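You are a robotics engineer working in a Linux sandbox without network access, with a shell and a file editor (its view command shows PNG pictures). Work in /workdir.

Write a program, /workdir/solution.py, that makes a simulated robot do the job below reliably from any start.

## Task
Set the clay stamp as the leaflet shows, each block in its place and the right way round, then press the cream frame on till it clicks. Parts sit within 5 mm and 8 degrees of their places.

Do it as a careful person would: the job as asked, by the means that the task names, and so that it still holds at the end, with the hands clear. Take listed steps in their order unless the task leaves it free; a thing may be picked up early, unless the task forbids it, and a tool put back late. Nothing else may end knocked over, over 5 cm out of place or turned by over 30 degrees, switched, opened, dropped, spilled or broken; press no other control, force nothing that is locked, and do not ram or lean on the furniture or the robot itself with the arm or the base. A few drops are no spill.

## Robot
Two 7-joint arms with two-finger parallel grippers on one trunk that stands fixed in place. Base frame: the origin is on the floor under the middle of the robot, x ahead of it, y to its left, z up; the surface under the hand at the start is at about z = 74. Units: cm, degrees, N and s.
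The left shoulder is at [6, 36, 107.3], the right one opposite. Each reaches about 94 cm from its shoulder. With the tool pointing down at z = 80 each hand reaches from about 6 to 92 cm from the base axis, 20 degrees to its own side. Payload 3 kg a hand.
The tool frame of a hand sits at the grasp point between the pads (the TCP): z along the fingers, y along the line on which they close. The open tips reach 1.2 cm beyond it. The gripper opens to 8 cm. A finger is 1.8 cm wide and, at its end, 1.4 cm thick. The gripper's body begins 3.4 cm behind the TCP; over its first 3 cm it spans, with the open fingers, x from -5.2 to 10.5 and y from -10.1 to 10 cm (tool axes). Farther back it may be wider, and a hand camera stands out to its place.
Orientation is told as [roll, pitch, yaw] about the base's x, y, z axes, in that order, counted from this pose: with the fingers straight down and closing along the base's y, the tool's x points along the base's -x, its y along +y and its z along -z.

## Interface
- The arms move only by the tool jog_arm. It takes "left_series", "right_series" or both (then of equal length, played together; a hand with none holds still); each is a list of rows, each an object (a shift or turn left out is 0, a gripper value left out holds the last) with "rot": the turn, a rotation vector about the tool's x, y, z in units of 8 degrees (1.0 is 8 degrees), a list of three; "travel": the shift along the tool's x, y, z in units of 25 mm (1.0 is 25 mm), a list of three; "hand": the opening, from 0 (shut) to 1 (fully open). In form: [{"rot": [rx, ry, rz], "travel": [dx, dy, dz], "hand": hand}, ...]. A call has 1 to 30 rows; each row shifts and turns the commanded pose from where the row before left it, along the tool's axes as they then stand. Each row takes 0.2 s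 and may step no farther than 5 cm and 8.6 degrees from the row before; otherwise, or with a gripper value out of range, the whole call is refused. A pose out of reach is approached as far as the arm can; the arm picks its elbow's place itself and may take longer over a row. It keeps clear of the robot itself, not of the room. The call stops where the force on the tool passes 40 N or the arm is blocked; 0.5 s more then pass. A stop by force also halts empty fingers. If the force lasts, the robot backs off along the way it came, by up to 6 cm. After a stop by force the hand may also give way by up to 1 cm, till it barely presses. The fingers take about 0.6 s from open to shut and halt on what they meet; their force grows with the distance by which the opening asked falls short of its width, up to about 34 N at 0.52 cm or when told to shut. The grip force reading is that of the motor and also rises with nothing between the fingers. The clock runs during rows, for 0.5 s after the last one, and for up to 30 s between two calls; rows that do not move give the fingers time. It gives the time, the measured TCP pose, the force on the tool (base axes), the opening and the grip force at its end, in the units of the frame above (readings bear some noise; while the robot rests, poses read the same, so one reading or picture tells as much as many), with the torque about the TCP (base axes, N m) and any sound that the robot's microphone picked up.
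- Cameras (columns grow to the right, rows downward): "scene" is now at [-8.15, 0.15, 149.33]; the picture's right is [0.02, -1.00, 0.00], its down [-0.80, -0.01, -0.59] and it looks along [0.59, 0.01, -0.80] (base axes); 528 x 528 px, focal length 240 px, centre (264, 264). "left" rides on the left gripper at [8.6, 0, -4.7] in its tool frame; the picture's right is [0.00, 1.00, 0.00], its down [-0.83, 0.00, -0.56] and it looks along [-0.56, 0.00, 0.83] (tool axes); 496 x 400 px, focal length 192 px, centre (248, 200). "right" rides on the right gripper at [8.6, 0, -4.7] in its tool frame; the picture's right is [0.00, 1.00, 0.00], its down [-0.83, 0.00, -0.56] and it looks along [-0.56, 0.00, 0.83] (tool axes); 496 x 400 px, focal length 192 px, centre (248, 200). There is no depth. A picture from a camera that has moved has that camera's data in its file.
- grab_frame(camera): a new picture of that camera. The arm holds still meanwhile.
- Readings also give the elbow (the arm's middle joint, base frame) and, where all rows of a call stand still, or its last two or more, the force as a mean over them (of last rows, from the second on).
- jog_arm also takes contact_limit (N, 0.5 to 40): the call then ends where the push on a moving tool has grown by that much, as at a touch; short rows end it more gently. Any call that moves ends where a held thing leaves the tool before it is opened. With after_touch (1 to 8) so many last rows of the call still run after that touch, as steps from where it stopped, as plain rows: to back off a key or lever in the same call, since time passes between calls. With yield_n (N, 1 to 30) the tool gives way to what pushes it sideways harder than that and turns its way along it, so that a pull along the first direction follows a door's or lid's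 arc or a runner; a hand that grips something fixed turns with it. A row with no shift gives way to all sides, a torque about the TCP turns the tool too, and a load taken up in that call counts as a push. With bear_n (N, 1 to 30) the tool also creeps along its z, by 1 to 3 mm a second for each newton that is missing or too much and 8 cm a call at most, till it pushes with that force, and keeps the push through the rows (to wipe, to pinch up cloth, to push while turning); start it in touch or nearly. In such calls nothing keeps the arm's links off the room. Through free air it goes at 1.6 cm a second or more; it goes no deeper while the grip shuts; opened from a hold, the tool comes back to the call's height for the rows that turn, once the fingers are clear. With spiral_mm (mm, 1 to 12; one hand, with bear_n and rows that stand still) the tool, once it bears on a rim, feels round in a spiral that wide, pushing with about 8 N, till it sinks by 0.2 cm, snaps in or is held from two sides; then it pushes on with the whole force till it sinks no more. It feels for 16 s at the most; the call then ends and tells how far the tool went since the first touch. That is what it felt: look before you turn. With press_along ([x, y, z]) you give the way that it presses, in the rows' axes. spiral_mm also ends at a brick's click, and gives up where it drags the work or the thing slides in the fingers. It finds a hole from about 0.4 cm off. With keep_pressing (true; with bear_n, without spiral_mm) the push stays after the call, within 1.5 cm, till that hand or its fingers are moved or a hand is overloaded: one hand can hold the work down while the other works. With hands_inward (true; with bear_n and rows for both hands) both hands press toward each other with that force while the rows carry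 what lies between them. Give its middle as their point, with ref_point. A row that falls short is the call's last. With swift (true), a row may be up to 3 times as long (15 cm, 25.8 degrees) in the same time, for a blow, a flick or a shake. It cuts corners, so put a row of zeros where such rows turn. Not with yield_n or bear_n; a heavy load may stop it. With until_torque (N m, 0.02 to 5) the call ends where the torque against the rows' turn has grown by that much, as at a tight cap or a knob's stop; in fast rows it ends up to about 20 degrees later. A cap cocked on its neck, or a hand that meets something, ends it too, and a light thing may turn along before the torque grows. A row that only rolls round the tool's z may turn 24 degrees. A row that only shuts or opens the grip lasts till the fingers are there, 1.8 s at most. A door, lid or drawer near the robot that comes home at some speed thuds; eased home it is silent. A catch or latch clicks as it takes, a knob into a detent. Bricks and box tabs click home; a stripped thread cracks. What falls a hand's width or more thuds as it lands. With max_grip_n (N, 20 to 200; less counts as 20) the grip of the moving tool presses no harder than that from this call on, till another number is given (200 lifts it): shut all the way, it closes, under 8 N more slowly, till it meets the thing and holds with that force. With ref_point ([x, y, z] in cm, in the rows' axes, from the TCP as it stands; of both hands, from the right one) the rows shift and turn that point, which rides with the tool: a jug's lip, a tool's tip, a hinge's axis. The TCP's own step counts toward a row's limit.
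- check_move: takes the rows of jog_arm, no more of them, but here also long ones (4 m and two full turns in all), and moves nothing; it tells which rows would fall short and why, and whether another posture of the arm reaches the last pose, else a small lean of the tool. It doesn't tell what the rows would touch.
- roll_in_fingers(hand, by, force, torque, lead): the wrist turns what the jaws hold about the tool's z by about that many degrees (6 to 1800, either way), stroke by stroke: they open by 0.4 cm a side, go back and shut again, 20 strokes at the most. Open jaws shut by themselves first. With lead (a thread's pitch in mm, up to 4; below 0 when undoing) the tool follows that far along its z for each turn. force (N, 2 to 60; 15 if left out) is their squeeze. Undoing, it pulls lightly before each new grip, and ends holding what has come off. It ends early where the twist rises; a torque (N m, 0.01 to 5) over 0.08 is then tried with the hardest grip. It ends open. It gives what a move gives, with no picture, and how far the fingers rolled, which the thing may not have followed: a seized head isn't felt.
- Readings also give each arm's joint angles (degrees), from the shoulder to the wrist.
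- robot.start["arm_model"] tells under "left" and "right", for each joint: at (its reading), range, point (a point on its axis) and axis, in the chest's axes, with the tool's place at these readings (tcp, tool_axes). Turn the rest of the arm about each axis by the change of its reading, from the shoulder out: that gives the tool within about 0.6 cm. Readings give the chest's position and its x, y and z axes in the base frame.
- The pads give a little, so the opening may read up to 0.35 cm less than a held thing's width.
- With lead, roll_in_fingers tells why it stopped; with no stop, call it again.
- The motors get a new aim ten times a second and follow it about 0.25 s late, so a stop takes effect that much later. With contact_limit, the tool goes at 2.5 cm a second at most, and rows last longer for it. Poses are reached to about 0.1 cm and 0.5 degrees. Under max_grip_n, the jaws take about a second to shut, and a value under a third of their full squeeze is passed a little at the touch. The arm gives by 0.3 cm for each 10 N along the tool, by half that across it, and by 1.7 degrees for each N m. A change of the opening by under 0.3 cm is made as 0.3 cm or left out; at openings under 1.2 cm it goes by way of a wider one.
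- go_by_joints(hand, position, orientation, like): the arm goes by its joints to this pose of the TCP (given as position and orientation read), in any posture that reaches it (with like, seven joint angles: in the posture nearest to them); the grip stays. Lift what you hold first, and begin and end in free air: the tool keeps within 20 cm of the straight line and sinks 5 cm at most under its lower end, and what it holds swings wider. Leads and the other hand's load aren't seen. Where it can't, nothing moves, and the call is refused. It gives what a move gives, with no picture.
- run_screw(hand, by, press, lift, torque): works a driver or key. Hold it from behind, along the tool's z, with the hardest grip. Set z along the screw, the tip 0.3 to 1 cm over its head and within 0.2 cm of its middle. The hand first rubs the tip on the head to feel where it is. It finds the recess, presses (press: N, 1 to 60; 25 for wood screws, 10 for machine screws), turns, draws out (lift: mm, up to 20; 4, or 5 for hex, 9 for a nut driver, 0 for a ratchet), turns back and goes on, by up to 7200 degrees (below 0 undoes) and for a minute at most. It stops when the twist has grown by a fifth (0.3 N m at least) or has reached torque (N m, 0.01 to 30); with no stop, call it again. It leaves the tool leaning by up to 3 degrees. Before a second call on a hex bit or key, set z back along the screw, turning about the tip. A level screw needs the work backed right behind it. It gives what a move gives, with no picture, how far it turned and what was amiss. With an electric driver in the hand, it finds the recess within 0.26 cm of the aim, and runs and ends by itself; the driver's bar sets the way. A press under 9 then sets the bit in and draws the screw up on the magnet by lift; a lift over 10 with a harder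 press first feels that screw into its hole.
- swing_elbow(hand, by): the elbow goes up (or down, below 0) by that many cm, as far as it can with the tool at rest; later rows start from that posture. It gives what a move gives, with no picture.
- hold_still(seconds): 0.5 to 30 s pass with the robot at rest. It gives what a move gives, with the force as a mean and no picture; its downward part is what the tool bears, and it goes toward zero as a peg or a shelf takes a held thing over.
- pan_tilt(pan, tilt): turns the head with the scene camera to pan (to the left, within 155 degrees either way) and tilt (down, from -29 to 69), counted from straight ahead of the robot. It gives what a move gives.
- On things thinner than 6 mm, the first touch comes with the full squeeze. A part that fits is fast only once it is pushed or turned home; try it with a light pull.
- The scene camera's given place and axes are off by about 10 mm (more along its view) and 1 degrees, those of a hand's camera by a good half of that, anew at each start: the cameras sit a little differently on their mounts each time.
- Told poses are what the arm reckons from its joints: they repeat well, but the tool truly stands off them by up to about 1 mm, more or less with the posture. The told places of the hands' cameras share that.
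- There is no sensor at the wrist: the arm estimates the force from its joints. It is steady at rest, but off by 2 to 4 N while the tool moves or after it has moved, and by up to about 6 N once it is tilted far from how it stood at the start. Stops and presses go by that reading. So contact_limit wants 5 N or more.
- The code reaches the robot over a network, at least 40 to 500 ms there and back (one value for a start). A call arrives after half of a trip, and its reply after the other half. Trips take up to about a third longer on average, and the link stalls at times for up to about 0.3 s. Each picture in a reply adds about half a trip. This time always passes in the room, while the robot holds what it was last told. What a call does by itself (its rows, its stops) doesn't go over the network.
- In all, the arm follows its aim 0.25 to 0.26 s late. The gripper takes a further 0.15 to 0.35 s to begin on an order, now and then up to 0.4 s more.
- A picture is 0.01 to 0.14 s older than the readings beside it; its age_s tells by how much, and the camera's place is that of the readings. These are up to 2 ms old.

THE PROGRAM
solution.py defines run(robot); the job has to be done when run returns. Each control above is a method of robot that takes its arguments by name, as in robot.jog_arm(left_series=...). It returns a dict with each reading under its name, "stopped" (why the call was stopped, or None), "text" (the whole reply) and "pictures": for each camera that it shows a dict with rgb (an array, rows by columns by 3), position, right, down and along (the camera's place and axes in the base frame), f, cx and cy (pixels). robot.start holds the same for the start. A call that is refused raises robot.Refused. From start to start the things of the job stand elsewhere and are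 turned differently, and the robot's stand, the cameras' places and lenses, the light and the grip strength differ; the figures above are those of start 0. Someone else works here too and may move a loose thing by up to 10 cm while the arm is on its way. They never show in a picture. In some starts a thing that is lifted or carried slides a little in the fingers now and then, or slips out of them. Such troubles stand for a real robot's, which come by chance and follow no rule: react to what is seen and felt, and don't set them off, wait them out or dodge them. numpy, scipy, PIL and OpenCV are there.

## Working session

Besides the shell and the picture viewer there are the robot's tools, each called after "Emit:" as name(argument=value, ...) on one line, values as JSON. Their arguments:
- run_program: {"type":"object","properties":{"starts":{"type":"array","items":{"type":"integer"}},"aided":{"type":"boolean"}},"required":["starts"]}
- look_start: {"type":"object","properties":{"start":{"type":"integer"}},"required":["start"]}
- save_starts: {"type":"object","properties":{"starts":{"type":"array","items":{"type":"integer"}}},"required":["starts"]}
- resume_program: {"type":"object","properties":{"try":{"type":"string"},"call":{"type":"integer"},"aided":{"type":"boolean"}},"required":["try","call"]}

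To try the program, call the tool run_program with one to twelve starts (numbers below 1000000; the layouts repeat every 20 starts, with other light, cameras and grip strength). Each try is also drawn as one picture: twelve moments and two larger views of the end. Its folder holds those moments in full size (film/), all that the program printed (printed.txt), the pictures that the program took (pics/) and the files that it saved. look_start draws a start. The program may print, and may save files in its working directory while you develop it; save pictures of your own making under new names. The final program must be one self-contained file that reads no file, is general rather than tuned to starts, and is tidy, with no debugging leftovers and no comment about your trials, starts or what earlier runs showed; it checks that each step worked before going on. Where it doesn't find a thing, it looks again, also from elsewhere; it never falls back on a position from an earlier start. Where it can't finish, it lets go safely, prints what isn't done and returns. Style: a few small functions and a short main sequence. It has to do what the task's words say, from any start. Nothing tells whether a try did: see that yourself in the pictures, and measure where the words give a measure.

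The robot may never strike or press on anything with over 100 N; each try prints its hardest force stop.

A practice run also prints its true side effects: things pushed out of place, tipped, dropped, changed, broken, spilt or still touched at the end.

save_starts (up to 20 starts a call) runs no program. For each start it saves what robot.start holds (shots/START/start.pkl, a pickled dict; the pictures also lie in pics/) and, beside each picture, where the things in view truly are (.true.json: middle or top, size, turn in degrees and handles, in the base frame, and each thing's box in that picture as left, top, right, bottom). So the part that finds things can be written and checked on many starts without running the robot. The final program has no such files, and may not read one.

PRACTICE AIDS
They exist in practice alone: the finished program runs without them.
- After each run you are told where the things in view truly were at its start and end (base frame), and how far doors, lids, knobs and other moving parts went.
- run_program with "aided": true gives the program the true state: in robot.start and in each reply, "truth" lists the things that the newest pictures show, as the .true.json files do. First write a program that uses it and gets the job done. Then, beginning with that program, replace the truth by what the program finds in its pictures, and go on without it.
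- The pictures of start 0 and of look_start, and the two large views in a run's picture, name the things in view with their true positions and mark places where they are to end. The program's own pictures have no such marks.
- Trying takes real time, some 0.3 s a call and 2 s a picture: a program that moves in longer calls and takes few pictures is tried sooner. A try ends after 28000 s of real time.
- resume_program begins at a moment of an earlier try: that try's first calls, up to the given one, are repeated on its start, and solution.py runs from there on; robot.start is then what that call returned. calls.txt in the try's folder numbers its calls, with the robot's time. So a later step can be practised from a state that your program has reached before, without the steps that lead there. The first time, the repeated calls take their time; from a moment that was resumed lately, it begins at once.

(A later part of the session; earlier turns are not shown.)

```bash
cd /workdir && ls && cat see.py
```

```text
a1.py
a2.py
a3.py
a4.py
a5.py
a6.py
a7.py
a8.py
a9.py
act.py
ba.py
build.py
cal.pkl
cal0.pkl
cal2.pkl
cal3.py
data.py
data2.py
devdrop.py
devtail.py
devviews.py
dims.py
ed.py
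f1.py
f2.py
f3.py
f4.py
f5.py
f6.py
f7.py
f8.py
g1.py
job.py
lg.sh
lg2.sh
lib0.py
lib1.py
m2.py
meas.py
mkviews.py
pics
rec.py
runs
see.py
shots
solution.py
start0
stats.py
t1.py
t10.py
t11.py
t12.py
t13.py
t2.py
t3.py
t4.py
t5.py
t6.py
t7.py
t8.py
t9.py
tmp
u1.py
u2.py
u3.py
u4.py
u5.py
u6.py
v1.py
v10.py
v11.py
v12.py
v2.py
v3.py
v4.py
v5.py
v6.py
v7.py
v8.py
v9.py
vis.py
w1.py
w2.py
w3.py
w4.py
w5.py
w6.py
w7.py
w8.py
w9.py
x1.py
x10.py
x11.py
x12.py
x2.py
x3.py
x4.py
x5.py
x6.py
x7.py
x8.py
x9.py
y1.py
y2.py
z1.py
z10.py
z11.py
z12.py
z13.py
z14.py
z2.py
z3.py
z4.py
z5.py
z6.py
z7.py
z8.py
z9.py
"""Sets the clay stamp's blocks into the steel bed as the leaflet shows and presses the frame on.

The hand cameras find the bed, the frame and the leaflet by their edges, and the blocks by colour and outline.
Each block is taken by whichever hand can bring it to its place, checked in the fingers, lowered into the channel
and slid up to its neighbour. The row is read back before the frame goes on. Whenever a step fails, the hands
put down what they hold, the table is looked over afresh and the work goes on from what is seen.
"""
import contextlib
import functools
import itertools

import cv2
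import numpy as np
from numpy.linalg import inv, norm
from scipy.optimize import least_squares, minimize, nnls
from scipy.signal import find_peaks
from scipy.spatial.transform import Rotation
from scipy.stats import siegelslopes

TABLE = 74.0
def note(*a, **k): pass  # dev


# ---------------------------------------------------------------- poses (4 x 4; cm and degrees)

def pose(at=(0, 0, 0), turn=(0, 0, 0)):
    T = np.eye(4)
    T[:3, :3], T[:3, 3] = Rotation.from_euler("xyz", turn, degrees=True).as_matrix(), at
    return T


def shift(x=0, y=0, z=0, roll=0, pitch=0, yaw=0):
    return pose((x, y, z), (roll, pitch, yaw))


def parts(T):
    """x, y, z, roll, pitch and yaw of a pose."""
    return np.append(T[:3, 3], Rotation.from_matrix(T[:3, :3]).as_euler("xyz", degrees=True))


def apply(T, points):
    return np.asarray(points, float) @ T[:3, :3].T + T[:3, 3]


def lean(T):
    return np.degrees(np.arccos(min(abs(T[2, 2]), 1)))


def grid(*axes):
    return np.array(list(itertools.product(*axes)), float)


# ---------------------------------------------------------------- shapes of the parts

def rectangle(hx, hy, z, cut):
    return ([[(cut - hx, y, z), (hx - cut, y, z)] for y in (-hy, hy)]
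            + [[(x, cut - hy, z), (x, hy - cut, z)] for x in (-hx, hx)])


def arc(rx, ry, x=0, y=0, start=0, end=360, n=17):
    a = np.radians(np.linspace(start, end, n))
    return np.column_stack([x + rx * np.cos(a), y + ry * np.sin(a)])


def box(hx, hy, low, high, x=0, y=0):
    return grid((x - hx, x + hx), (y - hy, y + hy), (low, high))


def walls(hx, hy, ix, iy, low, high):
    return ([box(hx, (hy - iy) / 2, low, high, y=s * (hy + iy) / 2) for s in (-1, 1)]
            + [box((hx - ix) / 2, hy, low, high, x=s * (hx + ix) / 2) for s in (-1, 1)])


class Shape:
    """Points along a thing's edges, and the boxes that make up its body."""

    def __init__(self, lines, boxes=()):
        points, tangents = [], []
        for a, b in np.array(lines, float):
            n = round(7 * norm(b - a) ** 0.5)
            points += [a + (b - a) * (i + 0.5) / n for i in range(n)]
            tangents += [(b - a) / norm(b - a)] * n
        self.points, self.tangents, self.boxes = np.array(points), np.array(tangents), list(boxes)


PAD = np.array([[(.93, 4, .9), (.93, 4.8, .9)], [(.93, 4.89, .8), (.93, 4.89, -.4)],
                [(.8, 4.89, -.51), (-.8, 4.89, -.51)], [(-.93, 4.8, -.51), (-.93, 4.1, -.51)],
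                [(-.93, 4.91, -.74), (-.93, 5.57, -2.02)], [(.93, 5.38, .8), (.93, 5.38, -.4)]])
FINGERS = Shape([*PAD, *PAD * (1, -1, 1)])
FINGER_BODY = [box(1, .75, -.6, 1.15, y=.7), np.vstack([box(1, .35, -.6, -.5, y=1.1), box(1, .55, -2.2, -2, y=2.1)]),
               box(1.1, .9, -4, -2, y=1.85)]
CAMERA = pose((8.56, 0, -4.7), (-34.22, 0, 90))
HOLES = [np.pad(arc(.47, .47, x, n=11)[i:i + 2], ((0, 0), (0, 1)), constant_values=1.2)
         for x in (-10.45, 10.45) for i in range(10)]
BED_LINES = rectangle(11.6, 2.97, 2, .6) + rectangle(9.06, 1.54, 1.97, .1) + rectangle(9.08, 1.555, 1.2, .1)
BED = Shape(BED_LINES, walls(11.5, 2.9, 9.1, 1.58, 0, 1.94))
FRAME = Shape(rectangle(11.6, 2.5, 1.17, .6) + rectangle(9.15, 1.28, 1.2, .1) + rectangle(9.15, 1.28, 0, .1) + HOLES,
              walls(11.5, 2.4, 9.18, 1.31, .03, 1.15))
FRAME_RESTS = ([shift(z=z) for z in (0, 1.2, 2.3, 4.35)]
               + [shift(z=2.5 * abs(np.sin(np.radians(roll))), roll=roll) for roll in (15, -15, 30, -30, 45, -45)])
FLAT_SLACK, FRAME_SLACK = (1, 1, 0, 0, 0, 2), (1, 1, .3, 5, 2, 2)
SHEET = np.array([(-21, 12.4, 26.5), (-21, 0, 0), (21, 0, 0), (21, 12.4, 26.5)])
LEAFLET = Shape(list(zip(SHEET, SHEET[1:])))

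# The signs as seen from above (mirrored), and each block's hue in degrees and depth of colour.
STROKES = {
    "I": [[(0, -.8), (0, .8)]],
    "T": [[(0, -.8), (0, .8)], [(-.5, .8), (.5, .8)]],
    "V": [[(-.5, .8), (0, -.8), (.5, .8)]],
    "A": [[(-.5, -.8), (0, .8), (.5, -.8)], [(-.33, -.3), (.33, -.3)]],
    "E": [[(-.5, .8), (.5, .8), (.5, -.8), (-.5, -.8)], [(.5, 0), (-.3, 0)]],
    "R": [[(.5, -.8), (.5, .8), *arc(.42, .4, 0, .4, 90, 270, 7), (.5, 0)], [(.05, 0), (-.5, -.8)]],
    "C": [arc(.55, .8, -.05, 0, -135, 135)],
    "O": [arc(.48, .85)],
}
SIGNS = {name: np.array([[(*(end + dot), z) for end in ends for dot in arc(.16, .16, n=9) for z in (2.9, 3.15)]
                         for line in lines for ends in zip(line, line[1:])]) for name, lines in STROKES.items()}
RAYS = [[*arc(1, 1, 0, 0, a - 22.5, a + 22.5, 3) * [[.38], [.76], [.38]], (0, 0)] for a in range(0, 360, 45)]
SIGNS["star"] = np.array([[(*dot, z) for dot in ray for z in (2.9, 3.15)] for ray in RAYS])
HUES = {"E": (83, 1.05), "R": (59, .75), "C": (31, .68), "O": (-12, .37),
        "V": (-62, .43), "I": (-110, .6), "T": (-146, .58), "A": (163, .41)}
FOOT = np.vstack([box(.76, 1.37, 0, 0), box(.885, 1.5, .13, .7)])
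BODY = np.vstack([box(.885, 1.2, .7, 2.7), box(.76, 1.08, 2.85, 2.85)])
TOP = box(.82, 1.14, 2.8, 2.8)


# ---------------------------------------------------------------- pictures

class View:
    """A hand camera's picture, where it was taken from, and the pixels that show the table."""

    def __init__(self, picture, mounts, opening):
        told = np.eye(4)
        told[:3, :3] = Rotation.from_matrix(np.array([picture[k] for k in ("right", "down", "along")]).T).as_matrix()
        told[:3, 3] = picture["position"]
        self.tool = told @ inv(mounts[0])
        self.camera = self.tool @ mounts[1]
        self.focal, self.centre = picture["f"], np.array([picture["cx"], picture["cy"]]) - 0.5
        self.rgb = cv2.GaussianBlur(np.asarray(picture["rgb"], np.float32), (0, 0), 0.6)
        self.tone = np.log(self.rgb + 25)
        self.free = np.ones(self.rgb.shape[:2], np.uint8)
        if opening is not None:
            for piece, side in itertools.product(FINGER_BODY, (-1, 1)):
                self.cover(self.tool, (piece + (0, opening / 2, 0)) * (1, side, 1))
            self.cover(self.tool, box(2.2, 10, -4, -3.4))

    def colours(self):
        """Each pixel's lightness and its colour as a complex number, both counted from the table's."""
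        spots = grid(range(28, 90, 2), range(-45, 45, 2), [TABLE])
        spots = spots[self.sees(spots)]
        table = np.median(sample(self.rgb, self.pixels(spots)) if len(spots) else self.rgb.reshape(-1, 3), axis=0)
        tone = np.log((self.rgb + 12) / (table + 12))
        return tone.mean(2), tone @ np.array([.707 + .408j, -.707 + .408j, -.816j], np.complex64)

    def pixels(self, points):
        q = apply(inv(self.camera), points)
        return self.centre + self.focal * q[..., :2] / np.maximum(q[..., 2:], 0.1)

    def ground(self, uv, z):
        """Where the rays of these pixels meet the height z."""
        ray = np.insert((np.asarray(uv) - self.centre) / self.focal, 2, 1, axis=-1) @ self.camera[:3, :3].T
        return self.camera[:3, 3] + ray * (z - self.camera[2, 3]) / np.minimum(ray[..., 2:], -1e-3)

    def cover(self, place, corners):
        hull = cv2.convexHull(self.pixels(apply(place, corners)).astype(np.int32))
        cv2.fillConvexPoly(self.free, hull, 0)
        cv2.polylines(self.free, [hull], True, 0, 4)

    def sees(self, points):
        uv = self.pixels(points)
        return ((uv > 3) & (uv < 2 * self.centre - 3)).all(1) & (sample(self.free, uv)[:, 0] > 0)

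    def hidden(self, shape, place):
        """Which of a shape's points lie behind its own body."""
        ray = apply(inv(place), self.camera[:3, 3]) - shape.points + 1e-9
        behind = np.zeros(len(ray), bool)
        for corners in shape.boxes:
            a, b = (corners.min(0) - shape.points) / ray, (corners.max(0) - shape.points) / ray
            near, far = np.minimum(a, b).max(1), np.maximum(a, b).min(1)
            behind |= (near <= far) & (far >= 0) & (near <= 1)
        return behind


def sample(image, uv):
    spots = uv.reshape(-1, uv.shape[-2], 2).astype(np.float32)
    return cv2.remap(image, spots, None, cv2.INTER_LINEAR).reshape(*uv.shape[:-1], -1)


# ---------------------------------------------------------------- finding things by their edges

def search(shape, view, spots, turns, blur, count=1):
    """The poses, out of all spots with all turns, at which most of the shape's edges lie along the picture's."""
    slope = cv2.Sobel(view.tone, -1, 1, 0) + 1j * cv2.Sobel(view.tone, -1, 0, 1)
    field = view.free * (slope ** 2).sum(2) / ((abs(slope) ** 2).sum(2) + 0.3 ** 2)
    field = cv2.GaussianBlur(np.dstack([field.real, field.imag]).astype(np.float32), (0, 0), blur)
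    pick, scores = np.linspace(0, len(shape.points) - 1, 48).astype(int), []
    for turn in turns:
        back = (inv(view.camera) @ pose(turn=turn))[:3, :3].T
        q = apply(inv(view.camera), spots).astype(np.float32)[:, None] + (shape.points[pick] @ back).astype(np.float32)
        flat, t = (q[..., 0] + 1j * q[..., 1]) / np.maximum(q[..., 2], 0.1), shape.tangents[pick] @ back
        along = (t[:, 0] + 1j * t[:, 1]).astype(np.complex64) - flat * t[:, 2].astype(np.float32) + 1e-6
        edges = sample(field, view.centre + view.focal * np.dstack([flat.real, flat.imag]))
        scores.append(-((edges[..., 0] + 1j * edges[..., 1]) * along.conj() / along).real.sum(1))
    best, score, turn = [], np.max(scores, axis=0), np.argmax(scores, axis=0)
    for _ in range(count):
        i = np.argmax(score)
        best.append(pose(spots[i], turns[turn[i]]))
        score[norm(spots - spots[i], axis=1) < 4] = -np.inf
    return best


def find_edges(view, shape, place, radius):
    """For each visible point of the shape, the picture's edge nearby: its pixel, normal and strength."""
    points = apply(place, shape.points)
    seen = np.flatnonzero(view.sees(points) & ~view.hidden(shape, place))
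    if not len(seen):
        return seen, np.zeros((0, 2)), np.zeros((0, 2)), np.zeros(0)
    uv = view.pixels(points[seen])
    along = view.pixels(apply(place, (shape.points + 0.01 * shape.tangents)[seen])) - uv
    along /= norm(along, axis=1, keepdims=True) + 1e-9
    normal = along[:, ::-1] * (1, -1)
    offsets = np.arange(-radius - 1, radius + 1.1, 0.5)
    line = uv[:, None] + offsets[:, None] * normal[:, None]
    profile = sum(sample(view.tone, line + t * along[:, None]) for t in (-1, 0, 1)) / 3
    slope = norm(profile[:, 2:] - profile[:, :-2], axis=2)
    before, middle, after = slope[:, :-2], slope[:, 1:-1], slope[:, 2:]
    offsets = offsets[2:-2] + 0.25 * np.clip((after - before) / (2 * middle - before - after + 1e-9), -1, 1)
    strength = (middle >= np.maximum(before, after)) * middle ** 2 / (middle ** 2 + 0.06 ** 2)
    best = np.arange(len(seen)), np.argmax(strength * np.exp(-(offsets / radius) ** 2), axis=1)
    return seen, uv + offsets[best][:, None] * normal, normal, strength[best]


def fit(shape, place, views, slack, radii=(6, 4, 3, 2, 2)):
    """Pulls the shape onto the pictures' edges. Gives its pose and the share of its edges that match."""
    slack, x = np.array(slack, float), np.zeros(6)
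    free = np.flatnonzero(slack)

    def misses(x):
        points = apply(place @ shift(*x), shape.points)
        return np.concatenate([((view.pixels(points[i]) - at) * normal).sum(1)
                               for view, (i, at, normal, _) in zip(views, found)])

    for radius in radii:
        found = [find_edges(view, shape, place @ shift(*x), radius) for view in views]
        strength, miss = np.concatenate([f[3] for f in found]), misses(x)
        slopes = np.array([misses(x + 1e-3 * np.eye(6)[k]) - miss for k in free]).T / 1e-3
        step = np.zeros(len(free))
        for _ in range(8):
            weighted = slopes.T * strength / (1 + ((miss + slopes @ step) / (radius / 4)) ** 2) ** 2
            step = np.linalg.solve(weighted @ slopes + np.diag(slack[free] ** -2),
                                   -weighted @ miss - x[free] / slack[free] ** 2)
        x[free] += step
    return place @ shift(*x), np.sum(strength * np.exp(-misses(x) ** 2)) / max(len(miss), 60)


def calibrate(pictures, tools):
    """Where a camera is told to sit on its hand, and where it really does, going by the open fingers that it sees."""
    told = CAMERA.copy()
    told[:3, 3] = np.mean([apply(inv(tool), picture["position"]) for picture, tool in zip(pictures, tools)], axis=0)
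    view = View(dict(pictures[0], rgb=np.mean([p["rgb"] for p in pictures], axis=0)), (told, told), None)
    view.camera = CAMERA
    offsets = grid(np.linspace(-1.4, 1.4, 27), np.linspace(-1.4, 1.4, 27), np.linspace(-3, 3, 41)) @ CAMERA[:3, :3].T
    start, = search(FINGERS, view, offsets, [(0, 0, 0)], 1.2)
    fingers, share = fit(FINGERS, start, [view], (1, 1, 1, .8, .8, .8), (4, 3, 2, 2))
    return (told, inv(fingers) @ CAMERA), share


def home_in(shape, near, view, slack=FLAT_SLACK, reach=2):
    """Fits a shape that lies roughly at a pose. Gives its pose and the share of its edges that match."""
    x, y, z, roll, pitch, yaw = parts(near)
    steps, turns = np.linspace(-reach, reach, 17), grid([roll], [pitch], yaw + np.linspace(-3, 3, 9) * reach)
    start, = search(shape, view, grid(x + steps, y + steps, [z]), turns, 1)
    return fit(shape, start, [view], slack, (3, 2, 2))


def find_leaflet(views):
    spots, turns = grid(np.arange(68, 104, .8), np.arange(-30, 22, 1.2), [TABLE]), grid([0], [0], range(-114, -65, 3))
    return max((fit(LEAFLET, home_in(LEAFLET, near, view)[0], views, FLAT_SLACK, (4, 3, 3))
                for view in views for near in search(LEAFLET, view, spots, turns, 2, 2)), key=lambda t: t[1])[0]


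def steel(view, place):
    """How much bluer than the table a long part's rails are: about 1 for the bed and 0 for the frame."""
    rails = view.pixels(apply(place, grid(range(-9, 10), (-2, 2), [1.6])))
    return np.clip(-np.median(sample(view.colours[1].imag.astype(np.float32), rails)) / 0.08 - 0.7, 0, 1)


def find_long_parts(views):
    """The poses of the bed and the frame, each still open to a half turn."""
    spots, turns = grid(np.arange(30, 92, 1), np.arange(-32, 32, 1), [TABLE]), grid([0], [0], range(0, 180, 6))
    hints = [(view, near) for view in views for near in search(BED, view, spots, turns, 2.5, 3)]

    def best(shape, rest, slack, tint):
        tries = [(share * view.sees(apply(place, shape.points)).mean() + tint * steel(view, place), place, view)
                 for view, near in hints for place, share in [home_in(shape, near @ rest, view, slack)]]
        _, place, view = max(tries, key=lambda t: t[0])
        place, share = fit(shape, place, views, slack)
        return share + tint * steel(view, place) - lean(place) / 500, place
    frames = [best(FRAME, rest, FRAME_SLACK, -0.2) for rest in FRAME_RESTS]
    return best(BED, np.eye(4), FLAT_SLACK, 0.2)[1], max(frames, key=lambda t: t[0])[1]


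def held_frame(view, place):
    """How the frame has slid and tipped in the fingers; None if its edges aren't found there."""
    fits = [fit(FRAME, place @ shift(z=z, pitch=pitch), [view], (1, .1, .3, .5, 2, .3), (10, 6, 4, 3, 2))
            for z, pitch in grid((0, .25, -.25), (0, 1.2, -1.2))]
    place, share = max(fits, key=lambda t: t[1])
    note("held frame", share)  # dev
    return place if share > 0.4 else None


def stripe_side(view, bed):
    """The bed's pose turned so that the red stripe is on its -y wall, told from a view of either wall."""
    side = np.sign(apply(inv(bed), view.camera[:3, 3])[1])
    wall = view.pixels(apply(bed, grid(range(-5, 6), [3 * side], [1.5])))
    red = np.median(sample(view.colours[1].real.astype(np.float32), wall)) > 0.22
    return bed if red == (side < 0) else bed @ shift(yaw=180)


# ---------------------------------------------------------------- finding blocks by colour and outline

def ink(view, name):
    """How strongly each pixel has the block's colour, and which pixels can tell."""
    light, colour = view.colours
    if name == "star":
        return -light - 1.5 * colour.imag, view.free * cv2.erode((abs(colour) < 0.3).astype(np.uint8), np.ones((4, 4)))
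    hue, depth = HUES[name]
    turned = colour * np.exp(-1j * np.radians(hue))
    spread = abs(np.angle(turned + 0.1, deg=True))
    return np.clip(turned.real / depth * np.clip((21 - spread) / 9, 0, 1), 0, 0.8), view.free


def patches(view, name, level=0.33, thick=0):
    """The spots over the table with a patch of the block's colour and size, at least so thick, and their strengths."""
    def square(side):
        return np.ones([2 * round(side / 2 * view.focal / (view.camera[2, 3] - TABLE)) + 1] * 2)
    image, valid = ink(view, name)
    if name == "star":
        image = cv2.morphologyEx(image, cv2.MORPH_TOPHAT, square(5)) - 0.2
    inked = cv2.morphologyEx((image > level) * valid, cv2.MORPH_OPEN, np.ones((2, 2)))
    closed = cv2.morphologyEx(inked, cv2.MORPH_CLOSE, square(0.7 + thick))
    mask = cv2.morphologyEx(closed, cv2.MORPH_OPEN, square(thick))
    count, labels, stats, centres = cv2.connectedComponentsWithStats(mask)
    for i, spot in zip(range(1, count), view.ground(centres[1:], TABLE + 1.5)):
        size = stats[i, 4] * (apply(inv(view.camera), spot)[2] / view.focal) ** 2
        depths = image[(labels == i) & (inked > 0)]
        if 1.5 < size < 25 and len(depths) > stats[i, 4] / 3 and spot[0] > 24 and abs(spot[1]) < 52:
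            yield spot, np.percentile(depths, 60)


class Patch:
    """The part of a picture round a block, to be compared with drawings of that block."""

    def __init__(self, view, name, middle):
        self.view, self.name = view, name
        uv = view.pixels(middle + box(2, 2, -2, 2))
        self.corner = np.clip(uv.min(0), 0, 2 * view.centre - 8).astype(int)
        self.size = np.clip(uv.max(0), self.corner + 8, 2 * view.centre).astype(int) - self.corner
        window = tuple(slice(a, a + n) for a, n in zip(self.corner[::-1], self.size[::-1]))
        self.ink, self.valid = (image[window].astype(np.float32) for image in ink(view, name))
        self.seen = self.detail(self.ink)

    def detail(self, image):
        """The image without its slow shading."""
        blur = min(self.size.max() / 16, 4)
        total, weight = (cv2.GaussianBlur(m, (0, 0), blur) for m in (image * self.valid, self.valid))
        return self.valid * (image - total / (weight + 1e-6))

    def draw(self, place):
        """Masks of the block's body, its top and its sign."""
        body, top, sign = np.zeros((3, *4 * self.size[::-1]), np.uint8)
        outlines = [(body, FOOT), (body, BODY)]
        if apply(inv(place), self.view.camera[:3, 3])[2] > 3.2:
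            outlines += [(top, TOP), *((sign, stroke) for stroke in SIGNS[self.name])]
        for mask, corners in outlines:
            dots = (self.view.pixels(apply(place, corners)) - self.corner + 0.5) * 64 - 8
            cv2.fillConvexPoly(mask, cv2.convexHull(dots.astype(np.int32)), 255, shift=4)
        masks = [cv2.resize(m, self.size, interpolation=cv2.INTER_AREA) for m in (body & ~sign, top & ~sign, sign)]
        return [cv2.GaussianBlur(mask / np.float32(255), (0, 0), 0.9) for mask in masks]

    def likeness(self, place):
        """How much of the patch the block explains at this pose, from 0 to 1."""
        masks = self.draw(place)
        body, top, sign = (self.detail(mask).ravel() for mask in masks)
        shadings = [body, body - 0.7 * top, body + top, body + sign * (0.7 if self.name == "E" else -1)]
        _, rest = nnls(np.column_stack(shadings), self.seen.ravel())
        filled = np.sum(masks[0] * self.valid * self.ink) / (np.sum(masks[0] * self.valid) + 1)
        return (1 - (rest / (norm(self.seen) + 1e-6)) ** 2) * np.clip(filled / 0.4, 0, 1)

    def slide(self, place):
        """The pose shifted level to where its drawing best matches the patch, and how well it does."""
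        drawing, reach = self.detail(self.draw(place)[0]), self.size.max() // 6
        _, best, _, at = cv2.minMaxLoc(cv2.matchTemplate(np.pad(self.seen, reach), drawing, cv2.TM_CCORR))
        middle = apply(place, (0, 0, 1.5))
        moved = self.view.ground(self.view.pixels(middle) + at - reach, middle[2])
        return pose(moved - middle) @ place, best / (norm(drawing) + 1e-6)

    def refine(self, place, steps, axes=None):
        """Climbs to the best pose nearby; steps are the first moves tried along and about the given axes."""
        axes = pose(apply(place, (0, 0, 1.5))) if axes is None else axes
        moves = np.diag(np.array(steps, float))[np.flatnonzero(steps)]

        def moved(x):
            return axes @ shift(*x @ moves) @ inv(axes) @ place
        best = minimize(lambda x: -self.likeness(moved(x)), np.zeros(len(moves)), method="Nelder-Mead",
                        options=dict(initial_simplex=np.eye(len(moves) + 1, len(moves), -1), xatol=0.05, fatol=1e-3))
        return moved(best.x), -best.fun


def find_block(view, name, spot, rests):
    """The best pose of a block with its middle near a spot, resting in one of these ways, and its likeness."""
    patch, tries = Patch(view, name, spot), []
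    for rest, half in itertools.product(rests, (0, 180)):
        starts = [patch.slide(shift(*spot[:2], TABLE, yaw=half + yaw) @ rest) for yaw in range(0, 180, 12)]
        tries.append(patch.refine(max(starts, key=lambda t: t[1])[0], (.15, .15, 0, 0, 0, 6)))
    return max(tries, key=lambda t: t[1])


def held_block(view, place):
    """How a block has slid and tipped in the fingers, from where its near face begins and ends; None if unseen."""
    eye = apply(inv(place), view.camera[:3, 3])
    face, heights = 0.885 * np.sign(eye[0]), np.arange(-2.6, 4, 0.02)
    strip = view.pixels(apply(place, grid([face], np.linspace(-.9, .9, 9), heights)))
    tone = sample(view.tone, strip).reshape(9, -1, 3).mean(0)
    step = tone[6:] - tone[:-6]
    low = max((h for h in heights[3 + find_peaks(norm(step, axis=1), 0.12)[0]] if h < 1), default=None)
    if low is None:
        return None
    darkening = (0.02 - step.mean(1)) * np.exp(-((heights[3:-3] - low - 2.8) / 0.35) ** 2)
    high, axes = heights[3 + np.argmax(darkening)], inv(place) @ view.tool

    def moved(x):
        return axes @ shift(x=x[0], z=x[1], pitch=x[2]) @ inv(axes)

    def misses(x):
        rays = apply(moved(x), [(face * .97, 0, .1), (face * .86, 0, 2.85)]) - eye
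        return np.append((eye[2] + rays[:, 2] * (face - eye[0]) / rays[:, 0] - (low, high)) / 0.05, x / (.05, 1, 2))
    return place @ moved(least_squares(misses, np.zeros(3)).x)


def read_sign(view, place, name, aside):
    """How well the sign of a block near this pose matches, and how far along x and y from the pose it lies."""
    xs, ys = np.arange(-1.5, 1.51, .05), np.arange(-1.1 - aside, 1.11 + aside, .05)
    seen = sample(view.tone, view.pixels(apply(place, grid(xs, ys, [3.15]))).reshape(len(xs), -1, 2)).mean(2)
    drawing = np.zeros((33, 45), np.float32)
    for stroke in SIGNS[name]:
        dots = np.int32(np.round(stroke[:, 1::-1] / .05 + (22, 16)))
        cv2.fillConvexPoly(drawing, cv2.convexHull(dots), -1 if name == "E" else 1)
    around = np.float32(cv2.GaussianBlur(abs(drawing), (0, 0), 3) > 0.04)
    matches = cv2.matchTemplate(seen, cv2.GaussianBlur(drawing, (0, 0), 2), cv2.TM_CCOEFF_NORMED, mask=around)
    _, match, _, (j, i) = cv2.minMaxLoc(np.nan_to_num(matches, posinf=0))
    return match, xs[i + 16], ys[j + 22]
```

```bash
cd /workdir && python y1.py 034_start410 88 103 118; cat y1.py; cat rec.py
```

```text
from rec import *
import sys
r=Rec(sys.argv[1]); ims=[]
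for n in map(int,sys.argv[2:]):
    ims.append(label(draw(r.view(n),[],k=1),n))
sheet(ims,3)
from data2 import *
from job import *
import see, act, job
class Rec:
    def __init__(s, pat):
        s.dir=sorted(glob.glob(f'/workdir/runs/{pat}'))[-1]; d=pickle.load(open(s.dir+'/record.pkl','rb')); s.calls,s.notes,s.start=d['calls'],d['notes'],d['start']
        s.mounts={k[:-6]:v for _,_,kw in s.notes for k,v in kw.items() if k.endswith('_mount')}
        for side,m in s.mounts.items():
            if not isinstance(m,tuple):
                T=CAMERA.copy(); T[:3,3]=np.median([apply(inv(pose(c[2][side+'_position'],c[2][side+'_orientation'])@DOWN),s.calls[n-1][2]['pictures'][side]['position']) for n in s.pics() for c in [s.calls[n-2]] if s.calls[n-1][1]['camera']==side and c[0]=='jog_arm'],0); s.mounts[side]=(T,m)
    def pic(s,n):
        name,k,r=s.calls[n-1]; side=k['camera']; p=r['pictures'][side]
        return side,dict(p,rgb=cv2.imdecode(p['rgb'],1))
    def opening(s,n,side):
        for name,k,r in s.calls[:n][::-1]:
            if isinstance(r,dict) and side+'_opening' in r: return r[side+'_opening']
    def view(s,n):
        side,p=s.pic(n); return View(p,s.mounts[side],s.opening(n,side))
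    def at(s,word,n=None): return [(i,a,k) for i,a,k in s.notes if a and isinstance(a[0],str) and a[0].startswith(word) and n in(None,i)]
    def pics(s): return [i+1 for i,c in enumerate(s.calls) if c[0]=='grab_frame']
def label(im,t): 
    im=np.ascontiguousarray(im); cv2.putText(im,str(t),(4,16),0,.55,(0,0,0),3); cv2.putText(im,str(t),(4,16),0,.55,(255,255,255),1); return im
```

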